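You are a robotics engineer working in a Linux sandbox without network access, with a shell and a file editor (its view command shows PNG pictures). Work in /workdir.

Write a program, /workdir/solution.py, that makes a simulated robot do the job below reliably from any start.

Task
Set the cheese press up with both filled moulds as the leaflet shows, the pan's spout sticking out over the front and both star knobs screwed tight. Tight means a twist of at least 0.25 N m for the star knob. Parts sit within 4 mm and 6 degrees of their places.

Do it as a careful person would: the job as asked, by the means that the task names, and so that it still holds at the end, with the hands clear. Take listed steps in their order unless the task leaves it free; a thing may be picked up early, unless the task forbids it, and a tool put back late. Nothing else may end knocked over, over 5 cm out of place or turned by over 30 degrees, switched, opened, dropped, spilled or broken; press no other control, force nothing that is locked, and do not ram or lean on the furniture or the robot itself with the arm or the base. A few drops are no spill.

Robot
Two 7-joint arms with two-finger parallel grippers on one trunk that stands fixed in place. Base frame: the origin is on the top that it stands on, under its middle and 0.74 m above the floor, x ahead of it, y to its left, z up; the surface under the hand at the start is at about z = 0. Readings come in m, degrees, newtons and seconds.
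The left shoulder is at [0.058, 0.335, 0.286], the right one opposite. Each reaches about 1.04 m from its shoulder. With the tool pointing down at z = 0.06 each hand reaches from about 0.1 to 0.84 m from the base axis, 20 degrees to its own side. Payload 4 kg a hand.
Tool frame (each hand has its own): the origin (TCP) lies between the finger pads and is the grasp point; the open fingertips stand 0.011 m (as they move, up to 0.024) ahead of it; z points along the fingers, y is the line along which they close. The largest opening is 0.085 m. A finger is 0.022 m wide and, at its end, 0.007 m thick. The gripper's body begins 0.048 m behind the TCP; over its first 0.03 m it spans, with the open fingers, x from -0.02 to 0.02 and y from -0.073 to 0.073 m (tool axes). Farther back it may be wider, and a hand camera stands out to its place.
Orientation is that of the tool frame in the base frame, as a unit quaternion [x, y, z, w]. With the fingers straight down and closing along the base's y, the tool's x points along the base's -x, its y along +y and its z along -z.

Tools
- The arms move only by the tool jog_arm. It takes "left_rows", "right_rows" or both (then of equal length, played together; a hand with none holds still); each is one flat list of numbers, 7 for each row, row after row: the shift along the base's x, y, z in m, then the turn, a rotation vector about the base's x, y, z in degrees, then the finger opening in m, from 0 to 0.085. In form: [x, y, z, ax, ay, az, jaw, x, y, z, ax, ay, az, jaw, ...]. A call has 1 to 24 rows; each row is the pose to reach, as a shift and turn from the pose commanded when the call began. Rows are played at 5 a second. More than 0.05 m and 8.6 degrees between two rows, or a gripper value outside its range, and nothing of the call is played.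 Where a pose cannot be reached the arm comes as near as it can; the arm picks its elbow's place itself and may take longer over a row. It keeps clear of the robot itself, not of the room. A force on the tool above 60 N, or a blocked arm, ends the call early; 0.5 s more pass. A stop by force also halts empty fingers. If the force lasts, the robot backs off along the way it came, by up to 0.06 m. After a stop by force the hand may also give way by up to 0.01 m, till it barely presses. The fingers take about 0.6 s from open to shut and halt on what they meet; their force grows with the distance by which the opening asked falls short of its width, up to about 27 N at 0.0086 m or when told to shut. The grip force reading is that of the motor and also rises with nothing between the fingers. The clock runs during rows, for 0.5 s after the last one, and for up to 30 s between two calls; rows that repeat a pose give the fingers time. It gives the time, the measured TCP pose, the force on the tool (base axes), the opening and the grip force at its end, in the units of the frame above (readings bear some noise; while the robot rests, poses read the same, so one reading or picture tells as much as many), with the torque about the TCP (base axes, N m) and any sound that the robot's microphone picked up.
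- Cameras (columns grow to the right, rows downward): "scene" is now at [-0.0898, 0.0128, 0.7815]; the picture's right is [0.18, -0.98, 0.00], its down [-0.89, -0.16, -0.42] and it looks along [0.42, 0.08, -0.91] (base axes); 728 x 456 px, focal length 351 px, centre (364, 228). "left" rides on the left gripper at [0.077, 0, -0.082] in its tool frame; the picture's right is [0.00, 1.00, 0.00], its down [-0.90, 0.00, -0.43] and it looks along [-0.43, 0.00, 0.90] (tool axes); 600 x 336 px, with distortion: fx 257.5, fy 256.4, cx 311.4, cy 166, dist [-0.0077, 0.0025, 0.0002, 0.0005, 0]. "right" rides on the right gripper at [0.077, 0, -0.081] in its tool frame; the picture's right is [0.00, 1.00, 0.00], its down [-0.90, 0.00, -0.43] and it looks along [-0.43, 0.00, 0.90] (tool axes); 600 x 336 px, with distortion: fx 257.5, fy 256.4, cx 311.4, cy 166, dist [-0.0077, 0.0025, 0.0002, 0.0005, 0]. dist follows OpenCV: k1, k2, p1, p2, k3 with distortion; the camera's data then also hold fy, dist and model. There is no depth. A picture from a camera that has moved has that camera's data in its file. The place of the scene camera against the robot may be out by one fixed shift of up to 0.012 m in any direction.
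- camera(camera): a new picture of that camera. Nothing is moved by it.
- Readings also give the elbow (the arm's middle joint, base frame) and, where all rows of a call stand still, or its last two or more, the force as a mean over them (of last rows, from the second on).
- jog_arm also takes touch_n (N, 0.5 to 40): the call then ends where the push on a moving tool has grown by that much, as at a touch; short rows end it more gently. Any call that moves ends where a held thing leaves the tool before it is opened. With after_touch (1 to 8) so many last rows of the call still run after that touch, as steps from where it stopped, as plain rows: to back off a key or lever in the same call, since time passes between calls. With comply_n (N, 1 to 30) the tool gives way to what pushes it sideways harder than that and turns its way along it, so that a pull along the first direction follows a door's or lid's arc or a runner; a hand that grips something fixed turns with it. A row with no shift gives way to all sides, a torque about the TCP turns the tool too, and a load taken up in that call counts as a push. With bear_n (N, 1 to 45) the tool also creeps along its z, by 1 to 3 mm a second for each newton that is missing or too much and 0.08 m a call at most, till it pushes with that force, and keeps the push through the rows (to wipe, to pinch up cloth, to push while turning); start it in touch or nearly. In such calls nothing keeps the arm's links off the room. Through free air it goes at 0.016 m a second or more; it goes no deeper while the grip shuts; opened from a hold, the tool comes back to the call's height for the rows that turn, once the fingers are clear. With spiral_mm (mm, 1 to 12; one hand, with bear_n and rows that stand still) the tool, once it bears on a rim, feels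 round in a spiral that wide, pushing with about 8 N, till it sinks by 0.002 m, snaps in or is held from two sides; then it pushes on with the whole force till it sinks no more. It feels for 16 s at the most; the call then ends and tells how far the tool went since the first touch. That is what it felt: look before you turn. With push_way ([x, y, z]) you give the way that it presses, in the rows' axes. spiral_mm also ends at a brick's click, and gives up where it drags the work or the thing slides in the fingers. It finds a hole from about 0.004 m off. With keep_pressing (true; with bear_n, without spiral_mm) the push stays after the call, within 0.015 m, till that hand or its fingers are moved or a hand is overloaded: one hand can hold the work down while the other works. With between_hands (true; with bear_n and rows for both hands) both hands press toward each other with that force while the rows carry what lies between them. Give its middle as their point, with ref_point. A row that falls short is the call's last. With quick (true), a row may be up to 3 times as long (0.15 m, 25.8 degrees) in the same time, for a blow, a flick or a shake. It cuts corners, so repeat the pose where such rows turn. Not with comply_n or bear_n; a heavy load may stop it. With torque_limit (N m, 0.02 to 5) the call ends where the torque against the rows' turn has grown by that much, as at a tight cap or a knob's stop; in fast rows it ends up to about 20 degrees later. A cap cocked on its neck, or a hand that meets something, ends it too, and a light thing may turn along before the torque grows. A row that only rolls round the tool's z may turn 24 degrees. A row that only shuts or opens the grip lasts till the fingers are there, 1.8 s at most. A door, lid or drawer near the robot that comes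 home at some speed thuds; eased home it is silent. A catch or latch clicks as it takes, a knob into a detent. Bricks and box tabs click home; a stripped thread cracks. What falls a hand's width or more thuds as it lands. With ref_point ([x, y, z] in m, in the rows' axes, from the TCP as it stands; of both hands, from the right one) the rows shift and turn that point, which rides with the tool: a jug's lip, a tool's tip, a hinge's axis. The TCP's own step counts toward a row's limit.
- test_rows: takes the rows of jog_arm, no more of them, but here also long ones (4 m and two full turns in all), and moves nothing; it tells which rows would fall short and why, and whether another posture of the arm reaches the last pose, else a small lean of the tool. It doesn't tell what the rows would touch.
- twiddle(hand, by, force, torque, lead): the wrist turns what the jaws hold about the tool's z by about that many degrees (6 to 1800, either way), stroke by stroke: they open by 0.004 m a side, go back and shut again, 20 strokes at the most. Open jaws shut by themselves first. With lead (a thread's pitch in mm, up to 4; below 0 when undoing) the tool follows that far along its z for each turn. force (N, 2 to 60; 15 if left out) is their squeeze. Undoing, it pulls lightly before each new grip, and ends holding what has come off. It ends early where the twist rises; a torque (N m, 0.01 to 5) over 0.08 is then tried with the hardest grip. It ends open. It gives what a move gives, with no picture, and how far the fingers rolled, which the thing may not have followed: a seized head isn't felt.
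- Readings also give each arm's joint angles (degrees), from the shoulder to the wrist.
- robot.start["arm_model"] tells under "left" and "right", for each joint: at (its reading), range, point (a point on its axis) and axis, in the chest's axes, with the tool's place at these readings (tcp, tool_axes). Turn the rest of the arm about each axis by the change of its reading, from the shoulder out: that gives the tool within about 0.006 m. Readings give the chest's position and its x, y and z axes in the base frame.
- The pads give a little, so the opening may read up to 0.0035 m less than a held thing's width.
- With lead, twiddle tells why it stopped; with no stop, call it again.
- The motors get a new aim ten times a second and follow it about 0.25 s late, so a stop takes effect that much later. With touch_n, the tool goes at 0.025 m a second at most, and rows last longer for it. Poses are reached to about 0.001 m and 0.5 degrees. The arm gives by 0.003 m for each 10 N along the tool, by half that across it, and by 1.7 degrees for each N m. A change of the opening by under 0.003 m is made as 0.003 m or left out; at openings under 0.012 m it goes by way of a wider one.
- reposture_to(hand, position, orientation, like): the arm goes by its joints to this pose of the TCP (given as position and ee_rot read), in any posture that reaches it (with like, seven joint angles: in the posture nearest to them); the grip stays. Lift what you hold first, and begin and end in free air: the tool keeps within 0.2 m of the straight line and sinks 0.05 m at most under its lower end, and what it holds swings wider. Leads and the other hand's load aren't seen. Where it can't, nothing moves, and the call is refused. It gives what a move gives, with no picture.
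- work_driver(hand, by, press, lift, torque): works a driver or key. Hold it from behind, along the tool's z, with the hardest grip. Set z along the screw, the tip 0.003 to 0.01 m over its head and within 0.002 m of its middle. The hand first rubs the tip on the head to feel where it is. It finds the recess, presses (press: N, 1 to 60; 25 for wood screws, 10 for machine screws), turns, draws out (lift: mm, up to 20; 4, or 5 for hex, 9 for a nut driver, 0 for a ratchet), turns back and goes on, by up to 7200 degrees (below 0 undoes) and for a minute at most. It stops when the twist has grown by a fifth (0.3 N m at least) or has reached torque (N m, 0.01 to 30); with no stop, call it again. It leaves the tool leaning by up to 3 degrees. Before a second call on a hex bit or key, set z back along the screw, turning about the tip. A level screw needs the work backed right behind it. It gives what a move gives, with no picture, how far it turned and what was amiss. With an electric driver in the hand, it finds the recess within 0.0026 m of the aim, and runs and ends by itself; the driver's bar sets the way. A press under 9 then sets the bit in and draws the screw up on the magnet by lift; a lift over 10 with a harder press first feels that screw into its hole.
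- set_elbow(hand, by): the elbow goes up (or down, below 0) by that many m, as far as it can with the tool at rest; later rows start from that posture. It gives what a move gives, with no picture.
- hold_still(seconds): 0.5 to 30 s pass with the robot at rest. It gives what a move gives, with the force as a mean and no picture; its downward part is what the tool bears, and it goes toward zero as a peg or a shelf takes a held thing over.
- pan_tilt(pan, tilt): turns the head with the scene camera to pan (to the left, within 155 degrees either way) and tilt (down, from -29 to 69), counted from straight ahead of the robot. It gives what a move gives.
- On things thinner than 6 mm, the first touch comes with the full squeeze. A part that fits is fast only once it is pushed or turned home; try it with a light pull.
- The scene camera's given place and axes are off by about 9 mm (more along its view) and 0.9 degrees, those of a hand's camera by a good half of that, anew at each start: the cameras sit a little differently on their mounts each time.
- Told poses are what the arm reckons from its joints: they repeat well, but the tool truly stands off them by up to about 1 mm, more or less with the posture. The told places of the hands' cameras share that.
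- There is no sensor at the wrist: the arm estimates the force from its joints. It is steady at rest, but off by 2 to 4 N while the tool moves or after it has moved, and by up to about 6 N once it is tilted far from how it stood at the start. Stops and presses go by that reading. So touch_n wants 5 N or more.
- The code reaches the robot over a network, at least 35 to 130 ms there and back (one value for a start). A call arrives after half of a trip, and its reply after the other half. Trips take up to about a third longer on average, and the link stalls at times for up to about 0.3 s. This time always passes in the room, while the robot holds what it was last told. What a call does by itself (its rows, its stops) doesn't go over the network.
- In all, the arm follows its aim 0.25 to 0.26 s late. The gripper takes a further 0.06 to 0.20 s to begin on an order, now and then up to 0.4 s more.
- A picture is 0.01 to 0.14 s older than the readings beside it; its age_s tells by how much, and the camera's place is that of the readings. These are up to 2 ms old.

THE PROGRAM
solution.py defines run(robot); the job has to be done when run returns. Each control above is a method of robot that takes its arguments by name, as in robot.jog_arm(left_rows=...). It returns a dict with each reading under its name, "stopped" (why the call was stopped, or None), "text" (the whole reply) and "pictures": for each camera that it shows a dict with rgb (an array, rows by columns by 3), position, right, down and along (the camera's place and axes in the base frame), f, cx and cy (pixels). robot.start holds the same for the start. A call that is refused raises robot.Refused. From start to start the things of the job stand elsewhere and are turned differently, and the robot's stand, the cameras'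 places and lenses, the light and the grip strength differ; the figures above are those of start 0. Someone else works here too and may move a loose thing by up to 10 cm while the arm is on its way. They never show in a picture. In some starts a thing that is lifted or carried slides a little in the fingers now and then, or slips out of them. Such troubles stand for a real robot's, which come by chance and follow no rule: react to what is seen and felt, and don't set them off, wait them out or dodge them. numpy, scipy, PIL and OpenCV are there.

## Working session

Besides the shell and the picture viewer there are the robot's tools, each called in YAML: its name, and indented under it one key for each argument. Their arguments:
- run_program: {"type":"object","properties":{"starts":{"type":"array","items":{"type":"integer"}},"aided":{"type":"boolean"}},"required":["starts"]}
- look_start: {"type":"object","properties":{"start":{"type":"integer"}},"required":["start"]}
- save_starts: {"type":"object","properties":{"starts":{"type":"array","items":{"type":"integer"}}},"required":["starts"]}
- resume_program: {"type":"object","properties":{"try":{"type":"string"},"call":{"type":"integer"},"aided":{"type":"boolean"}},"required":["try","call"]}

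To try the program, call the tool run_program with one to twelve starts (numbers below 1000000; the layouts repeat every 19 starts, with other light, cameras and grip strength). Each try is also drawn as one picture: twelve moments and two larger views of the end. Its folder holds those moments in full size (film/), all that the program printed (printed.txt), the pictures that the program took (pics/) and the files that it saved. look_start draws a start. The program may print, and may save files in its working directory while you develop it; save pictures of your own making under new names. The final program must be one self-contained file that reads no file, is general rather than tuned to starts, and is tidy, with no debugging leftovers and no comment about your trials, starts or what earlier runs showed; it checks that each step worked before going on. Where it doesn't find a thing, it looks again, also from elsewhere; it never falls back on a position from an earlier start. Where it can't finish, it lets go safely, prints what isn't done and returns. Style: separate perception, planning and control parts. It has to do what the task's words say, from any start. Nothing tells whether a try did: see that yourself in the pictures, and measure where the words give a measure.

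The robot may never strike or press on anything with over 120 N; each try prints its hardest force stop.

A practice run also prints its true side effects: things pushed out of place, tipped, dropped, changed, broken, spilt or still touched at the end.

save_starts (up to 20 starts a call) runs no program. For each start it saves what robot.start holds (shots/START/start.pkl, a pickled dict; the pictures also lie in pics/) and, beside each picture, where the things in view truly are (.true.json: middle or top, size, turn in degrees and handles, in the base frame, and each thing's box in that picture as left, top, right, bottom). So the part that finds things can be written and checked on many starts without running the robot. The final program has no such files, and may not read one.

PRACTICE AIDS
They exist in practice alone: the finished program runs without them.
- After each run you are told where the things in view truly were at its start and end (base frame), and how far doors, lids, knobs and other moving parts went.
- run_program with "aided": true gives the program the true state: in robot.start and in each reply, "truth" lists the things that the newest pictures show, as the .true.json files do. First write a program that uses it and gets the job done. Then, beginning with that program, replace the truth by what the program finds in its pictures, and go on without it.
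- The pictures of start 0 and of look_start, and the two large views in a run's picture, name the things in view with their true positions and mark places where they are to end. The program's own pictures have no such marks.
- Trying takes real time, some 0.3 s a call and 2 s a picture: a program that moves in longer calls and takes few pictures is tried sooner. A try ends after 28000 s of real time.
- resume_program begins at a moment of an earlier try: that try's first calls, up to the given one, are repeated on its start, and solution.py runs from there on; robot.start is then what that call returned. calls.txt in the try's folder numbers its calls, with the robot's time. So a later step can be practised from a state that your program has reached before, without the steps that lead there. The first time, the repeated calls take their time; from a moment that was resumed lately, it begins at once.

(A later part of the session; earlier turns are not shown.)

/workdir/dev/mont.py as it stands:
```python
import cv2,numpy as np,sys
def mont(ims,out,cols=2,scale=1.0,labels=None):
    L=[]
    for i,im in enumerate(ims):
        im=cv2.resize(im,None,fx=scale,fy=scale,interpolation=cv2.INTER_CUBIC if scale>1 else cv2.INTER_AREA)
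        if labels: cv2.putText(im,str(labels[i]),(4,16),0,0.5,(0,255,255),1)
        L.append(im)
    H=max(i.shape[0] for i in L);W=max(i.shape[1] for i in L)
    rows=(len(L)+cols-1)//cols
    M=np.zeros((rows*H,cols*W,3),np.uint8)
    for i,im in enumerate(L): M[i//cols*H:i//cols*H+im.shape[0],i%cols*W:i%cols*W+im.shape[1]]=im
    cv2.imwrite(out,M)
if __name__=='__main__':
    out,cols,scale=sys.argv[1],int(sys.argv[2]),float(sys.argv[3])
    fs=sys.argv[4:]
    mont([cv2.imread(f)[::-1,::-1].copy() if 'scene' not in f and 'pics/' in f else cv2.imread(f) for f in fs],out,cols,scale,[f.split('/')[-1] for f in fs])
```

View /workdir/v/a.png

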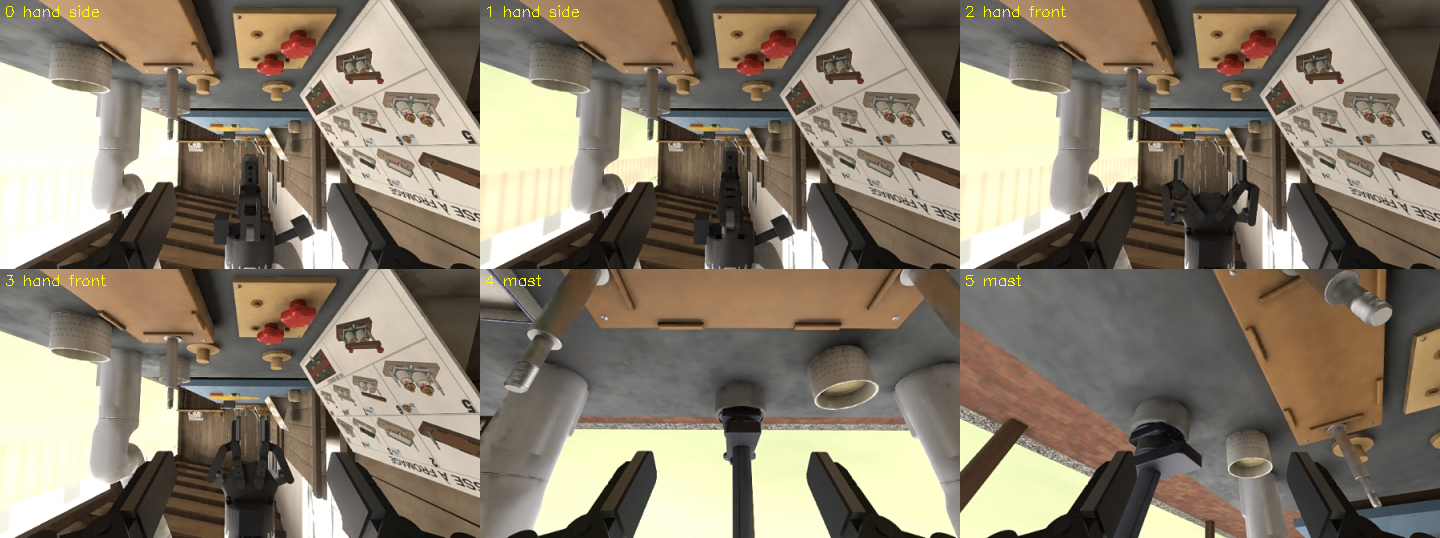

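```bash
cd /workdir; ls; ls dev runs shots | head -80; cat dev/base.py; cat dev/meas.py
```

```text
dev
pics
runs
shots
solution.py
start0
v
dev:
base.py
e1.py
e2.py
e3.py
e4.py
e5.py
e6.py
e7.py
e8.py
m1.py
m2.py
m3.py
meas.py
mont.py
showlog.py
x1.npy

runs:
002_start0
003_start0
004_start0
005_start0
006_start0
007_start0
008_start0
009_start0
010_start0

shots:
0
1
10
11
12
13
14
15
16
17
18
2
3
4
5
6
7
8
9
import numpy as np, pickle
from scipy.spatial.transform import Rotation as Rot
np.set_printoptions(suppress=True,linewidth=170)
DOWN = Rot.from_quat([0,1,0,0])
def ori(yaw=0, pitch=0):
    return Rot.from_euler('z',yaw,degrees=True)*Rot.from_euler('y',-pitch,degrees=True)*DOWN
def tip(w): return 0.011+np.sqrt(0.057**2-(w/2-0.005)**2)-0.043
class R:
    def __init__(s, robot, yp=None):
        s.r=robot; s.last=robot.start
        if 'left_position' not in s.last: s.last=robot.hold_still(seconds=0.5)
        s.jaw={'left':0.085,'right':0.085}; s.log=[]
        s.yp=yp or {'left':(0,0),'right':(0,0)}; s.cmd={h:s.pose(h) for h in s.yp}
    def pose(s,h): return np.array(s.last[h+'_position']), Rot.from_quat(s.last[h+'_ee_rot'])
    def show(s,h,p,q,tag):
        p1,q1=s.pose(h)
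        print(h[0],tag,np.round(p1*1000,1),'e',((p1-p)*1000).round(1),(q1*q.inv()).as_rotvec(degrees=True).round(1),'F',s.last[h+'_ft_force'],'M',s.last[h+'_moment'],'w',s.last[h+'_gripper_width'],s.last[h+'_grip_force'],s.last['stopped'] or '',[(k,v) for k,v in s.last.items() if 'sound' in k or 'heard' in k] or '')
    def go(s,h,p=None,yaw=None,pitch=None,jaw=None,step=0.04,astep=7.5,tag=None,**kw):
        p0,q0=s.cmd[h]; y0,t0=s.yp[h]
        p=p0 if p is None else np.array(p,float); yaw=y0 if yaw is None else yaw; pitch=t0 if pitch is None else pitch
        if jaw is not None: s.jaw[h]=jaw
        n=max(1,int(np.ceil(max(np.linalg.norm(p-p0)/step,np.hypot(yaw-y0,pitch-t0)/astep))))
        W=[(p0+(p-p0)*i/n,ori(y0+(yaw-y0)*i/n,t0+(pitch-t0)*i/n)) for i in range(1,n+1)]
        for k in range(0,n,20):
            pa,qa=s.cmd[h]; rows=[]
            for pw,qw in W[k:k+20]: rows+=list(pw-pa)+list((qw*qa.inv()).as_rotvec(degrees=True))+[s.jaw[h]]
            s.last=s.r.jog_arm(**{h+'_rows':[float(x) for x in rows]},**kw)
            s.cmd[h]=(pw,qw)
            if s.last['stopped']: s.cmd[h]=s.pose(h); break
        s.yp[h]=(yaw,pitch)
        if tag or s.last['stopped']: s.show(h,p,ori(yaw,pitch),tag)
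        return s.last
    def z(s,h,z,**kw): return s.go(h,[*s.cmd[h][0][:2],z],**kw)
    def pic(s,c,tag=''):
        s.last=s.r.hold_still(seconds=0.5)
        r=s.r.camera(camera=c); s.log.append((tag,c,r,s.last)); return r
    def save(s,name): pickle.dump(s.log,open(name,'wb'))
import numpy as np, cv2, pickle, sys
from scipy.spatial.transform import Rotation as Rot
from scipy.optimize import least_squares
sys.path.insert(0,'dev')
from mont import mont
class V:
    def __init__(s,p,cam):
        s.cam=cam; s.rgb=p['rgb']; s.f=cv2.GaussianBlur(p['rgb'].astype(np.float32),(0,0),0.6)
        s.R0=Rot.from_matrix(np.array([p['right'],p['down'],p['along']]).T); s.c0=np.array(p['position'])
        s.K=(p['f'],p.get('fy',p['f']),p['cx'],p['cy']); s.d=p.get('dist',np.zeros(5)); s.set(np.zeros(6))
    def set(s,m): s.R=(s.R0*Rot.from_rotvec(m[3:6])).as_matrix(); s.c=s.c0+s.R0.apply(m[:3]); s.pp=m[6:8] if len(m)>6 else np.zeros(2)
    def proj(s,P):
        Q=(P-s.c)@s.R; z=np.maximum(Q[...,2],1e-3); x=Q[...,0]/z; y=Q[...,1]/z; r=np.minimum(x*x+y*y,4); k1,k2,p1,p2,k3=s.d
        g=1+r*(k1+r*k2)
        return np.stack([s.K[0]*(x*g+2*p1*x*y+p2*(r+2*x*x))+s.K[2],s.K[1]*(y*g+p1*(r+2*y*y)+2*p2*x*y)+s.K[3]],-1)+s.pp-0.5
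    def back(s,uv,z):
        uv=np.array(uv,float).reshape(-1,1,2)+0.5-s.pp
        n=cv2.undistortPoints(uv,np.array([[s.K[0],0,s.K[2]],[0,s.K[1],s.K[3]],[0,0,1]]),s.d)[:,0]
        d=np.c_[n,np.ones(len(n))]@s.R.T
        return s.c+d*((z-s.c[2])/d[:,2:])
def line(a,b,n=30,m=0.06):
    a=np.array(a,float);b=np.array(b,float);t=np.linspace(m,1-m,n)[:,None]
    return a+(b-a)*t, np.tile((b-a)/np.linalg.norm(b-a),(n,1))
def circ(c,r,n=48,a0=0,a1=2*np.pi):
    t=np.linspace(a0,a1,n,endpoint=False); return np.array(c)+r*np.c_[np.cos(t),np.sin(t),0*t], np.c_[-np.sin(t),np.cos(t),0*t]
def cat(L): return np.vstack([a for a,b in L]),np.vstack([b for a,b in L])
def place(PT,x,y,yaw,z=0):
    R=Rot.from_euler('z',yaw).as_matrix(); return PT[0]@R.T+[x,y,z],PT[1]@R.T
def local(c,x,y,yaw): return (c-[x,y,0])@Rot.from_euler('z',yaw).as_matrix()
def search(v,P,T,rng,w=None,thr=3):
    uv=v.proj(P); t=v.proj(P+T*1e-4)-uv; t/=np.linalg.norm(t,axis=1,keepdims=True)+1e-12; n=np.c_[t[:,1],-t[:,0]]
    s=np.arange(-rng-1,rng+1.01,0.5)
    pr=0
    for o in (-1,0,1):
        g=(uv[:,None]+n[:,None]*s[None,:,None]+o*t[:,None]).astype(np.float32)
        pr=pr+cv2.remap(v.f,g[...,0],g[...,1],cv2.INTER_CUBIC,borderMode=cv2.BORDER_REPLICATE)/3
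    d=pr[:,2:]-pr[:,:-2]
    m=np.linalg.norm(d,axis=2) if w is None else np.abs(d@np.array(w))
    s=s[1:-1]; pk=(m[:,1:-1]>=m[:,:-2])&(m[:,1:-1]>m[:,2:])
    sc=m[:,1:-1]*pk*np.exp(-0.5*(s[1:-1]/rng*1.2)**2); k=sc.argmax(1)+1; i=np.arange(len(P))
    a,b,c=m[i,k-1],m[i,k],m[i,k+1]; off=s[k]+0.5*0.5*(a-c)/np.minimum(a-2*b+c,-1e-6)
    H,W=v.rgb.shape[:2]
    ok=(sc.max(1)>thr)&(uv[:,0]>3)&(uv[:,0]<W-4)&(uv[:,1]>3)&(uv[:,1]<H-4)&(pr.max(2).min(1)>22)
    return uv+n*off[:,None],n,ok
def fit(views,model,x0,rngs=(12,8,5,3,2,2),w=None,thr=3,verbose=True):
    # model(x,v,ref)->P,T (sets v); visibility judged at ref
    x=np.array(x0,float)
    for rng in rngs:
        ref=x.copy(); obs=[search(v,*model(x,v,ref),rng,w,thr) for v in views]
        def res(y):
            o=[]
            for v,(q,n,ok) in zip(views,obs):
                P=model(y,v,ref)[0]; o.append((((v.proj(P)-q)*n).sum(1))[ok])
            return np.concatenate(o)
        r=least_squares(res,x,loss='cauchy',f_scale=max(0.3,rng/6),x_scale=1e-3,diff_step=None,max_nfev=30); x=r.x
    e=r.fun
    sd=np.sqrt(np.diag(np.linalg.pinv(r.jac.T@r.jac)))*0.3
    if verbose: print('n',len(e),'med',np.median(np.abs(e)).round(3),'\n x',(x*1000).round(2),'\n sd',(sd*1000).round(2))
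    return x
def draw(views,model,x,out,cols=2,sc=2,crop=True):
    ims=[]
    for v in views:
        P,T=model(x,v,x); uv=v.proj(P)
        im=cv2.resize(v.rgb[:,:,::-1],None,fx=sc,fy=sc,interpolation=cv2.INTER_CUBIC)
        for u in (uv+0.5)*sc-0.5:
            if abs(u).max()<5000: cv2.circle(im,(int(u[0]*8),int(u[1]*8)),6,(255,0,255),-1,cv2.LINE_AA,3)
        if crop:
            a=np.clip(((uv.min(0)-10)*sc).astype(int),0,None); b=((uv.max(0)+10)*sc).astype(int); im=im[a[1]:b[1],a[0]:b[0]]
        if im.size: ims.append(im)
    mont(ims,out,cols)
L=pickle.load(open('runs/004_start0/e2.pkl','rb'))
VS=[V(r['pictures'][c],c) for t,c,r,_ in L]
```

```bash
cd /workdir; cat dev/m1.py; cat dev/m2.py; cat dev/e3.py; cat dev/mont.py; cat dev/showlog.py
```

```text
from meas import *
def box(hx,hy,z0,z1,cl,n=30):
    C=[(hx,hy),(-hx,hy),(-hx,-hy),(hx,-hy)]; out=[]
    for i in range(4):
        a,b=C[i],C[(i+1)%4]; mid=(np.array(a)+b)/2
        facing=(cl[:2]-mid)@mid>0
        if not facing: out.append(line((*a,z1),(*b,z1),n))
        else: out.append(line((*a,z0),(*b,z0),n))
    return cat(out)
def model(x,v,ref):
    v.set(np.r_[ref[6:12] if v.cam=='left' else ref[12:18]]); cl=local(v.c,*ref[:3])
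    v.set(np.r_[x[6:12] if v.cam=='left' else x[12:18]])
    return place(box(x[3],x[4],0,x[5],cl),*x[:3])
vs=VS[:8]+VS[22:26]
for v in VS[:2]: print(v.back([[300,168]],0.02))
x=fit(vs,model,[0.265,0.0,0,0.068,0.17,0.028]+list(np.load("dev/x1.npy")[6:]),rngs=(14,10,8,5,3,2,2),w=(1,0,-1),thr=2)
draw(vs,model,x,'v/a.png',4,1); np.save('dev/x1.npy',x)
from meas import *
np.set_printoptions(suppress=True,linewidth=150)
x=np.load('dev/x1.npy')
for v in VS: v.set(x[6:12] if v.cam=='left' else x[12:18] if v.cam=='right' else np.zeros(6))
def rect(v,cx,cy,z,hx,hy,res=0.0004):
    xs=np.arange(hx,-hx,-res)+cx; ys=np.arange(hy,-hy,-res)+cy
    P=np.stack(np.broadcast_arrays(xs[:,None],ys[None],z),-1); uv=v.proj(P).astype(np.float32)
    return cv2.remap(v.rgb[:,:,::-1].copy(),uv[...,0],uv[...,1],cv2.INTER_CUBIC)
def vert(v,cx,cy,z0,z1,hw,res=0.00025):
    d=np.array([cx,cy])-v.c[:2]; d/=np.linalg.norm(d); t=np.array([d[1],-d[0]])
    s=np.arange(-hw,hw,res); z=np.arange(z1,z0,-res)
    P=np.stack(np.broadcast_arrays(cx+s[None]*t[0],cy+s[None]*t[1],z[:,None]),-1); uv=v.proj(P).astype(np.float32)
    im=cv2.remap(v.rgb[:,:,::-1].copy(),uv[...,0],uv[...,1],cv2.INTER_CUBIC)
    for k in range(int(np.ceil(z0*100)),int(z1*100)+1):
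        r=int((z1-k/100)/res); cv2.line(im,(0,r),(14,r),(0,255,255)); cv2.putText(im,str(k*10),(0,r-2),0,0.35,(0,255,255))
    for k in range(-int(hw*200),int(hw*200)+1):
        c=int((hw+k/200)/res); cv2.line(im,(c,0),(c,8 if k%2 else 14),(0,255,255))
    return im
if __name__=='__main__':
    im=rect(VS[1],x[0],x[1],x[5],0.08,0.18)
    for k in range(-17,18): cv2.line(im,(450+k*25,0),(450+k*25,8 if k%5 else 16),(0,255,255))
    for k in range(-7,8): cv2.line(im,(0,200+k*25),(8 if k%5 else 16,200+k*25),(0,255,255))
    cv2.imwrite('v/a.png',im)
    mont([vert(VS[i],x[0],0.145,0.02,0.18,0.025) for i in (6,7,8,9,4)]+[vert(VS[i],x[0],-0.145,0.02,0.18,0.025) for i in (5,6,3)],'v/b.png',8)
def run(robot):
    b=R(robot)
    b.go('right',[0.35,-0.4,0.3],-120,0,tag='park')
    h='left'
    b.go(h,[0.42,0.45,0.15],90,0,jaw=0.04,tag='a')
    p=np.array([0.42,0.45,0.06])
    b.go(h,p,tag='b')
    for d in ([0.0003,0,0],[0.0006,0,0],[0.0009,0,0],[0.0012,0,0],[0.0012,0.001,0],[0,0,0],[0,0,0],[0,0,-0.005],[0,0,-0.01],[0,0,-0.015]):
        b.go(h,p+d,tag='small')
    r=b.z(h,0.015,step=0.004,touch_n=5,tag='table'); print(r['text'][:300])
    b.go(h,tag='zero')
    b.z(h,0.06,tag='up')
    # pan
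    yaw=np.radians(-96); u=np.array([np.cos(yaw),np.sin(yaw)]); v=np.array([-u[1],u[0]])
    c=np.array([0.25,0.357])+v*0.014
    g=c+v*0.0545
    b.go(h,[*g,0.09],84,jaw=0.03,tag='pre'); b.pic(h,'pan pre')
    b.z(h,0.006+0.0248,step=0.02,tag='down')
    b.go(h,jaw=0,tag='shut')
    b.z(h,0.08,step=0.02,tag='lift'); b.pic(h,'pan held')
    b.z(h,0.22)
    b.go(h,[0.265+0.0545,0,0.22],90); b.z(h,0.085,tag='hover'); b.pic(h,'pan hover')
    b.z(h,0.055,step=0.003,touch_n=6,tag='place')
    b.go(h,jaw=0.02,tag='open'); b.z(h,0.2); b.pic(h,'pan placed')
    # grid
    b.go(h,[0.419,0.244,0.22],179,jaw=0.035); b.z(h,0.011+0.0248,step=0.02,tag='down'); b.go(h,jaw=0,tag='shut'); b.z(h,0.22,tag='lift'); b.pic(h,'grid held')
    b.go(h,[0.265,0,0.22],180); b.z(h,0.1,tag='hover'); b.pic(h,'grid hover')
    b.z(h,0.06,step=0.003,touch_n=6,tag='place'); b.go(h,jaw=0.03,tag='open'); b.z(h,0.22); b.pic(h,'grid placed')
    b.go(h,[0.4,0.4,0.3],150)
    # moulds
    h='right'
    for c,tgt,yaw,pitch in (((0.102,-0.147),(0.265,0.056),-100,20),((0.181,-0.385),(0.265,-0.056),-200,25)):
        q=ori(yaw,pitch); yax=q.apply([0,1,0]); zax=q.apply([0,0,1])
        off=-yax*0.0405
        t=np.array([*c,0.047])+off-zax*0.0248+[0,0,0.002]
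        b.go(h,t+[0,0,0.15],yaw,pitch,jaw=0.03,tag='over'); b.go(h,t+[0,0,0.05],tag='pre'); b.pic(h,'mould pre')
        b.go(h,t,step=0.02,tag='down'); b.go(h,jaw=0,tag='shut'); b.go(h,t+[0,0,0.05],step=0.02,tag='lift'); b.pic(h,'mould held')
        b.z(h,0.24)
        y2=-90 if tgt[1]>0 else -180; q=ori(y2,pitch); e=np.array([*tgt,0.049+0.039])-q.apply([0,1,0])*0.0405-q.apply([0,0,1])*0.0248
        b.go(h,[e[0],e[1],0.24],y2); b.go(h,e+[0,0,0.02],tag='hover'); b.pic(h,'mould hover')
        b.z(h,e[2]-0.005,step=0.003,touch_n=6,tag='place'); b.go(h,jaw=0.025,tag='open'); b.z(h,0.24); b.pic(h,'mould placed')
    for c,tgt in (((0.47,-0.324),(0.265,0.056)),((0.291,-0.262),(0.265,-0.056))):
        b.go(h,[*c,0.24],-180,0,jaw=0.05); b.z(h,0.02+0.0241,tag='down'); b.go(h,jaw=0,tag='shut'); b.z(h,0.24,tag='lift'); b.pic(h,'fol held')
        b.go(h,[*tgt,0.24]); b.z(h,0.16,tag='hover'); b.pic(h,'fol hover')
        b.z(h,0.11,step=0.003,touch_n=6,tag='place'); b.go(h,jaw=0.042,tag='open'); b.z(h,0.24); b.pic(h,'fol placed')
    b.go(h,[0.3,-0.3,0.25],-130); b.pic('scene')
    b.save('e3.pkl')
import cv2,numpy as np,sys
def mont(ims,out,cols=2,scale=1.0,labels=None):
    L=[]
    for i,im in enumerate(ims):
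        im=cv2.resize(im,None,fx=scale,fy=scale,interpolation=cv2.INTER_CUBIC if scale>1 else cv2.INTER_AREA)
        if labels: cv2.putText(im,str(labels[i]),(4,16),0,0.5,(0,255,255),1)
        L.append(im)
    H=max(i.shape[0] for i in L);W=max(i.shape[1] for i in L)
    rows=(len(L)+cols-1)//cols
    M=np.zeros((rows*H,cols*W,3),np.uint8)
    for i,im in enumerate(L): M[i//cols*H:i//cols*H+im.shape[0],i%cols*W:i%cols*W+im.shape[1]]=im
    cv2.imwrite(out,M)
if __name__=='__main__':
    out,cols,scale=sys.argv[1],int(sys.argv[2]),float(sys.argv[3])
    fs=sys.argv[4:]
    mont([cv2.imread(f)[::-1,::-1].copy() if 'scene' not in f and 'pics/' in f else cv2.imread(f) for f in fs],out,cols,scale,[f.split('/')[-1] for f in fs])
import pickle,sys
sys.path.insert(0,'dev')
from mont import mont
L=pickle.load(open(sys.argv[1],'rb')); cols=int(sys.argv[2]); sc=float(sys.argv[3])
idx=[int(a) for a in sys.argv[4:]] or range(len(L))
mont([L[i][2]['pictures'][L[i][1]]['rgb'][:336,:600,::-1].copy() for i in idx],'v/a.png',cols,sc,[f'{i} {L[i][0]}' for i in idx])
```

```bash
cd /workdir; python dev/mont.py v/a.png 3 0.8 $(for s in 0 1 2 3 4 5 6 7 8; do echo shots/$s/pics/000_scene.png; done); python dev/mont.py v/b.png 3 0.8 $(for s in 9 10 11 12 13 14 15 16 17 18; do echo shots/$s/pics/000_scene.png; done); cat shots/2/pics/000_scene.true.json | head -c 2500
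```

```text
{"time_s": 0.0, "things": [{"name": "whey pan", "centre": [0.222, 0.397, 0.011], "size": [0.232, 0.14, 0.022], "yaw": -96.0, "tilt": 0, "foot_top_z": [0.0, 0.022], "box": [187, 243, 279, 299]}, {"name": "draining grid", "centre": [0.45, 0.4, 0.015], "size": [0.223, 0.103, 0.03], "yaw": -24.0, "tilt": 0, "foot_top_z": [0.0, 0.03], "box": [217, 180, 287, 242]}, {"name": "filled cheese mould", "centre": [0.173, -0.217, 0.031], "size": [0.084, 0.084, 0.062], "yaw": 0.0, "tilt": 0, "foot_top_z": [0.0, 0.062], "box": [436, 286, 475, 325]}, {"name": "wooden follower", "centre": [0.423, -0.231, 0.02], "size": [0.075, 0.075, 0.04], "yaw": -116.0, "tilt": 0, "foot_top_z": [0.0, 0.04], "box": [438, 218, 463, 240]}, {"name": "thick washer", "centre": [0.132, 0.0, 0.003], "size": [0.029, 0.029, 0.006], "yaw": -157.0, "tilt": 0, "foot_top_z": [0.0, 0.006], "box": [364, 312, 375, 324]}, {"name": "filled cheese mould", "centre": [0.285, -0.37, 0.031], "size": [0.084, 0.084, 0.062], "yaw": -68.0, "tilt": 0, "foot_top_z": [0.0, 0.062], "box": [487, 252, 527, 289]}, {"name": "wooden follower", "centre": [0.441, -0.402, 0.02], "size": [0.075, 0.075, 0.04], "yaw": -111.0, "tilt": 0, "foot_top_z": [0.0, 0.04], "box": [492, 218, 518, 239]}, {"name": "thick washer", "centre": [0.421, -0.133, 0.008], "size": [0.029, 0.029, 0.006], "yaw": -111.0, "tilt": 22, "foot_top_z": [-0.002, 0.018], "box": [414, 223, 424, 232]}, {"name": "press beam", "centre": [0.607, 0.171, 0.011], "size": [0.33, 0.04, 0.022], "yaw": 4.0, "tilt": 0, "foot_top_z": [0.0, 0.022], "box": [320, 140, 338, 216]}, {"name": "star knob", "centre": [0.483, -0.035, 0.022], "size": [0.048, 0.046, 0.028], "yaw": -92.0, "tilt": 0, "foot_top_z": [0.008, 0.036], "box": [381, 198, 396, 212]}, {"name": "star knob", "centre": [0.491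, -0.104, 0.022], "size": [0.048, 0.046, 0.028], "yaw": -90.0, "tilt": 0, "foot_top_z": [0.008, 0.036], "box": [403, 198, 418, 212]}, {"name": "leaflet", "centre": [0.678, -0.127, 0.133], "size": [0.42, 0.193, 0.265], "yaw": -93.0, "tilt": 0, "foot_top_z": [0.0, 0.265], "box": [353, 85, 498, 195]}]}
```

View /workdir/v/a.png

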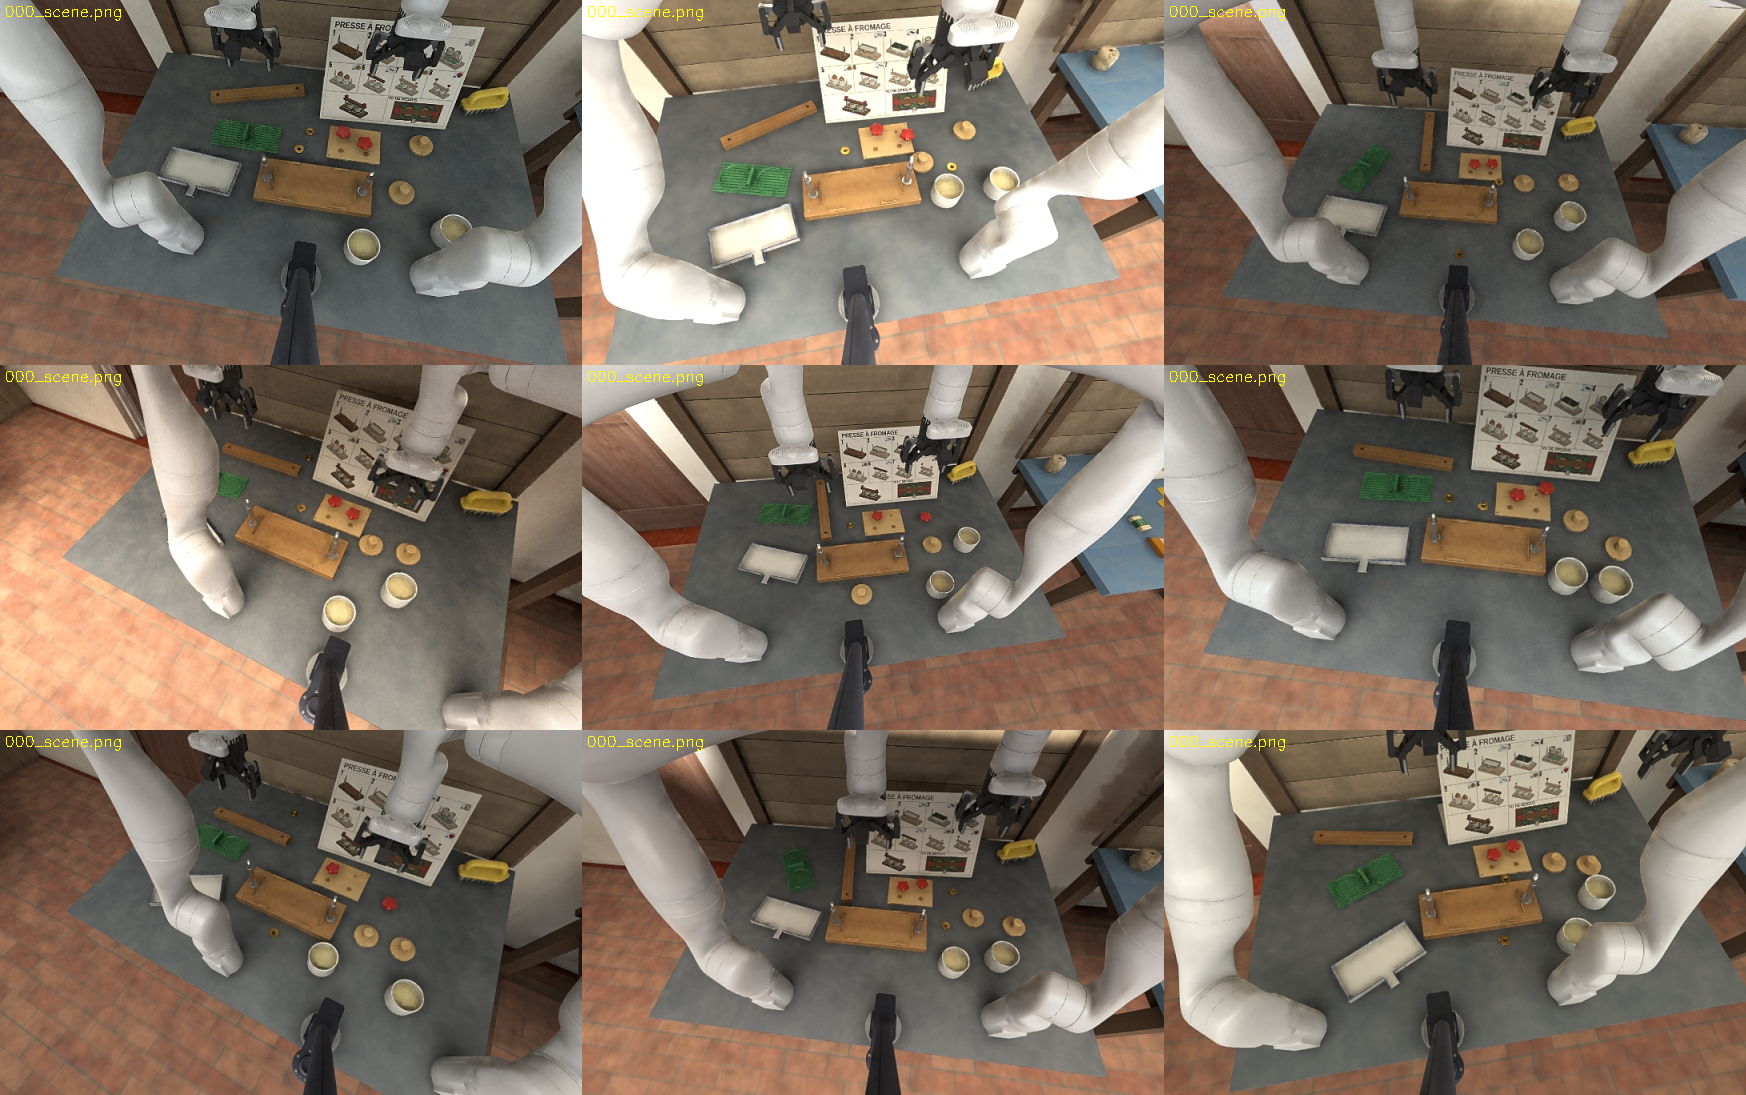

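View /workdir/v/b.png

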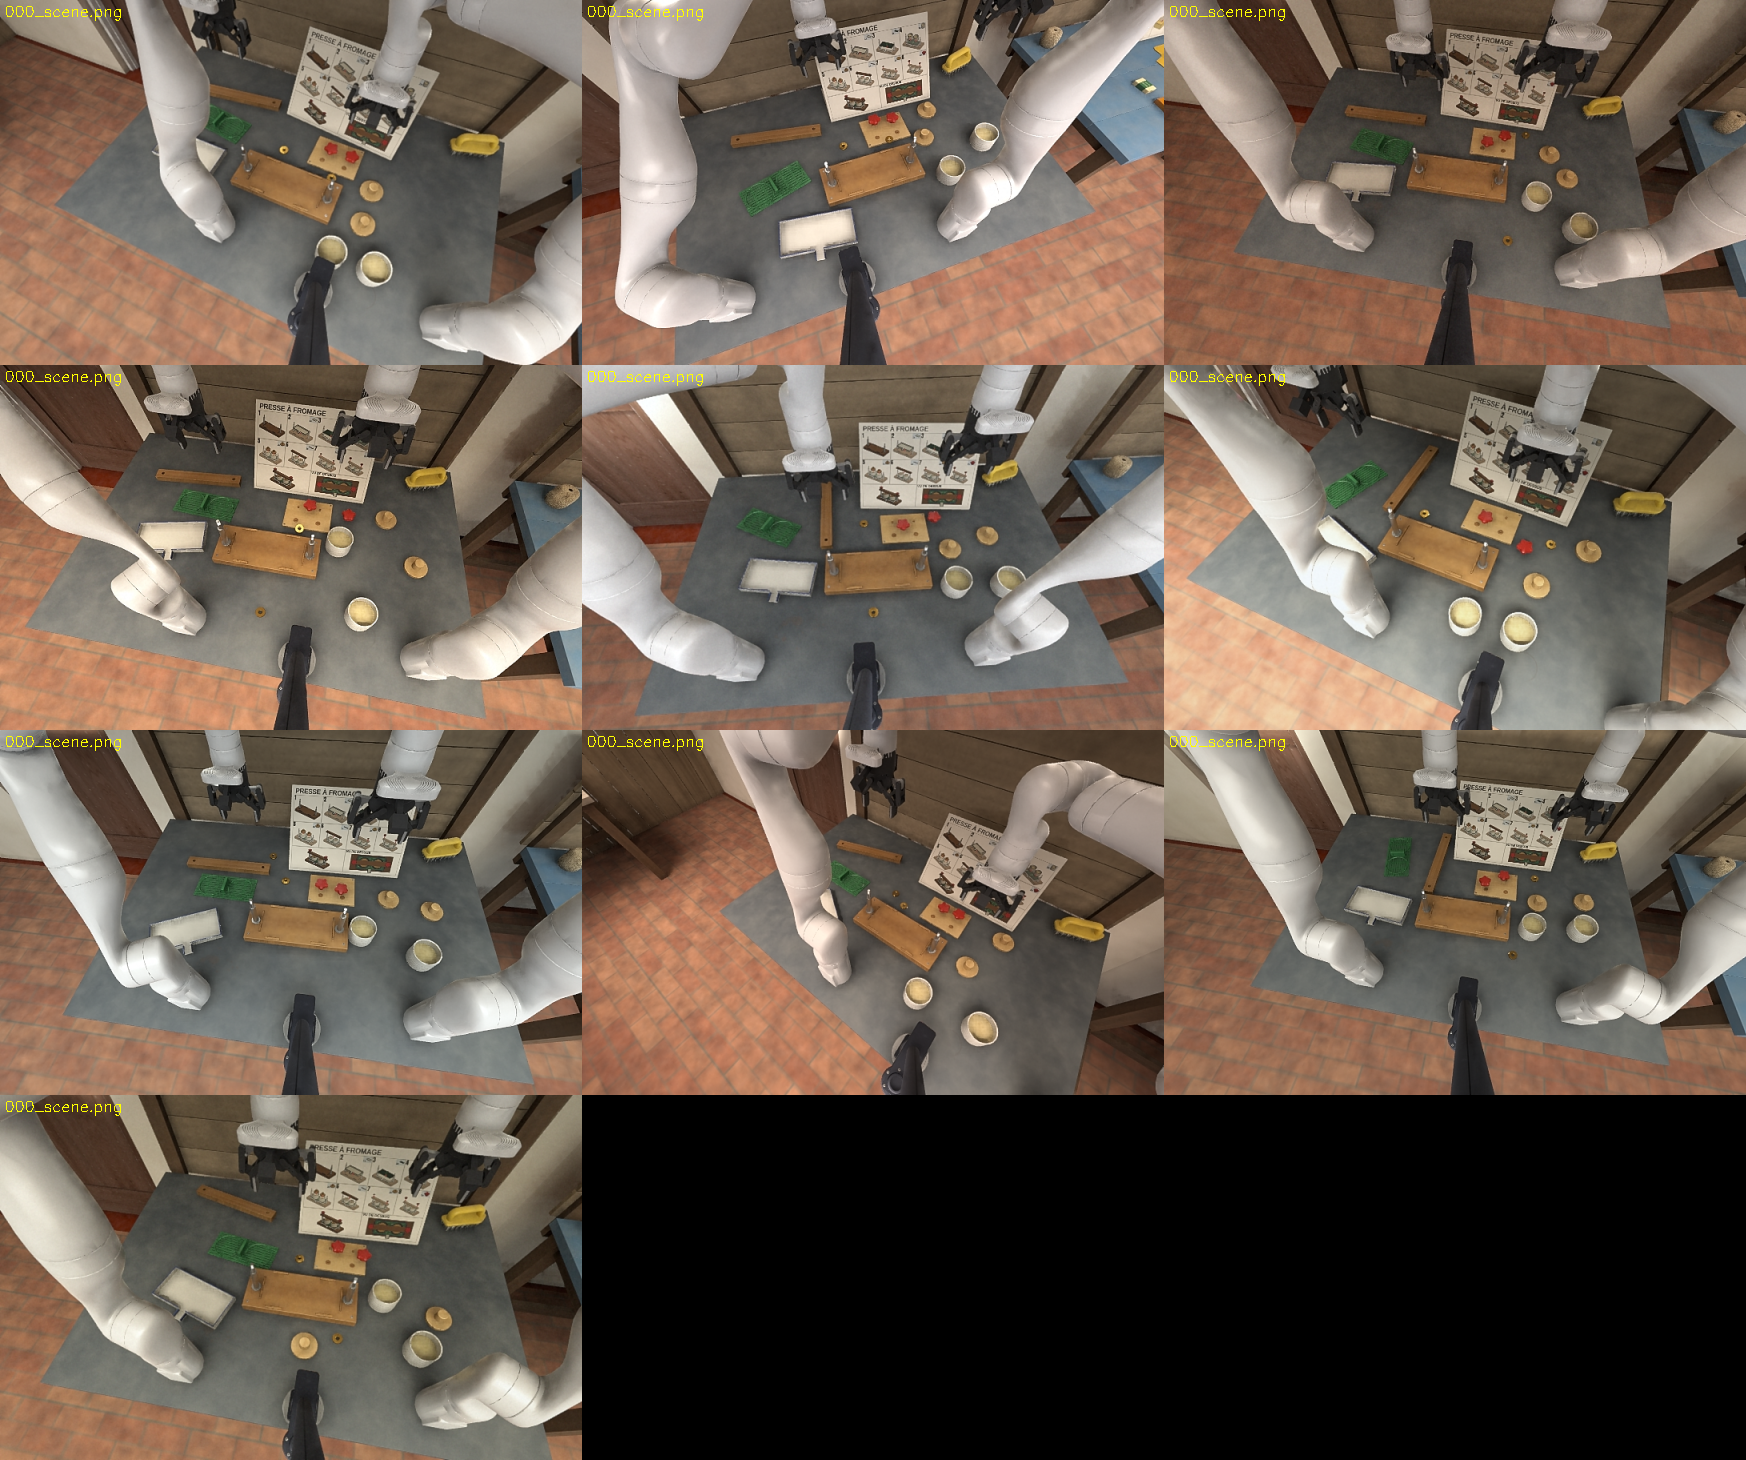

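```bash
cd /workdir; python dev/showlog.py runs/005_start0/e3.pkl 4 0.72; cp v/a.png v/c.png; python dev/showlog.py runs/006_start0/e4.pkl 4 0.72; python - <<'E'
import pickle,numpy as np
s=pickle.load(open('shots/0/start.pkl','rb'))
print(s.keys())
import json
print(json.dumps(s['arm_model'],default=lambda o:np.round(o,4).tolist())[:3000])
E
```

```text
dict_keys(['stopped', 'text', 'time_s', 'left_position', 'left_ee_rot', 'left_ft_force', 'left_moment', 'left_gripper_width', 'left_grip_force', 'left_joint angles', 'left_elbow', 'right_position', 'right_ee_rot', 'right_ft_force', 'right_moment', 'right_gripper_width', 'right_grip_force', 'right_joint angles', 'right_elbow', 'chest position', 'chest axes', 'head pan, tilt', 'pictures', 'arm_model'])
{"left": {"at": [-26.62, 23.74, -68.66, 92.19, 22.4, 79.45, 135.45], "range": [[-175.0, 175.0], [-126.0, 126.0], [-175.0, 175.0], [2.0, 145.0], [-175.0, 175.0], [-117.0, 117.0], [-175.0, 175.0]], "point": [[0.06, 0.33, -0.1283], [0.0576, 0.3348, 0.0], [0.1304, 0.3784, 0.1926], [0.2023, 0.4119, 0.3876], [0.3446, 0.2636, 0.3522], [0.4187, 0.1904, 0.333], [0.4188, 0.1901, 0.1655]], "axis": [[0.0, 0.0, -1.0], [-0.4481, 0.894, 0.0], [0.3599, 0.1804, 0.9154], [0.5991, 0.7074, -0.3749], [0.7009, -0.6898, -0.1814], [0.7014, 0.7128, -0.0001], [0.0012, -0.0013, -1.0]], "slides": [false, false, false, false, false, false, false], "tcp": [0.419, 0.1899, 0.0235], "tool_axes": [[-1.0, -0.0002, -0.0012], [-0.0002, 1.0, -0.0013], [0.0012, -0.0013, -1.0]]}, "right": {"at": [-0.82, 19.92, -38.5, 85.59, 12.44, 78.88, 141.55], "range": [[-175.0, 175.0], [-126.0, 126.0], [-175.0, 175.0], [2.0, 145.0], [-175.0, 175.0], [-117.0, 117.0], [-175.0, 175.0]], "point": [[0.06, -0.33, -0.1283], [0.0599, -0.3354, 0.0], [0.1315, -0.3428, 0.1978], [0.1995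, -0.3388, 0.397], [0.3561, -0.2066, 0.358], [0.4374, -0.1419, 0.3375], [0.4371, -0.1418, 0.17]], "axis": [[0.0, 0.0, 1.0], [0.0143, 0.9999, 0.0], [-0.3407, 0.0049, -0.9402], [-0.574, 0.7909, 0.2121], [-0.7686, -0.6097, 0.1936], [-0.6214, 0.7835, 0.0008], [0.0011, -0.0001, 1.0]], "slides": [false, false, false, false, false, false, false], "tcp": [0.4369, -0.1417, 0.028], "tool_axes": [[-1.0, 0.0005, 0.0011], [0.0005, 1.0, 0.0001], [-0.0011, 0.0001, -1.0]]}}
```

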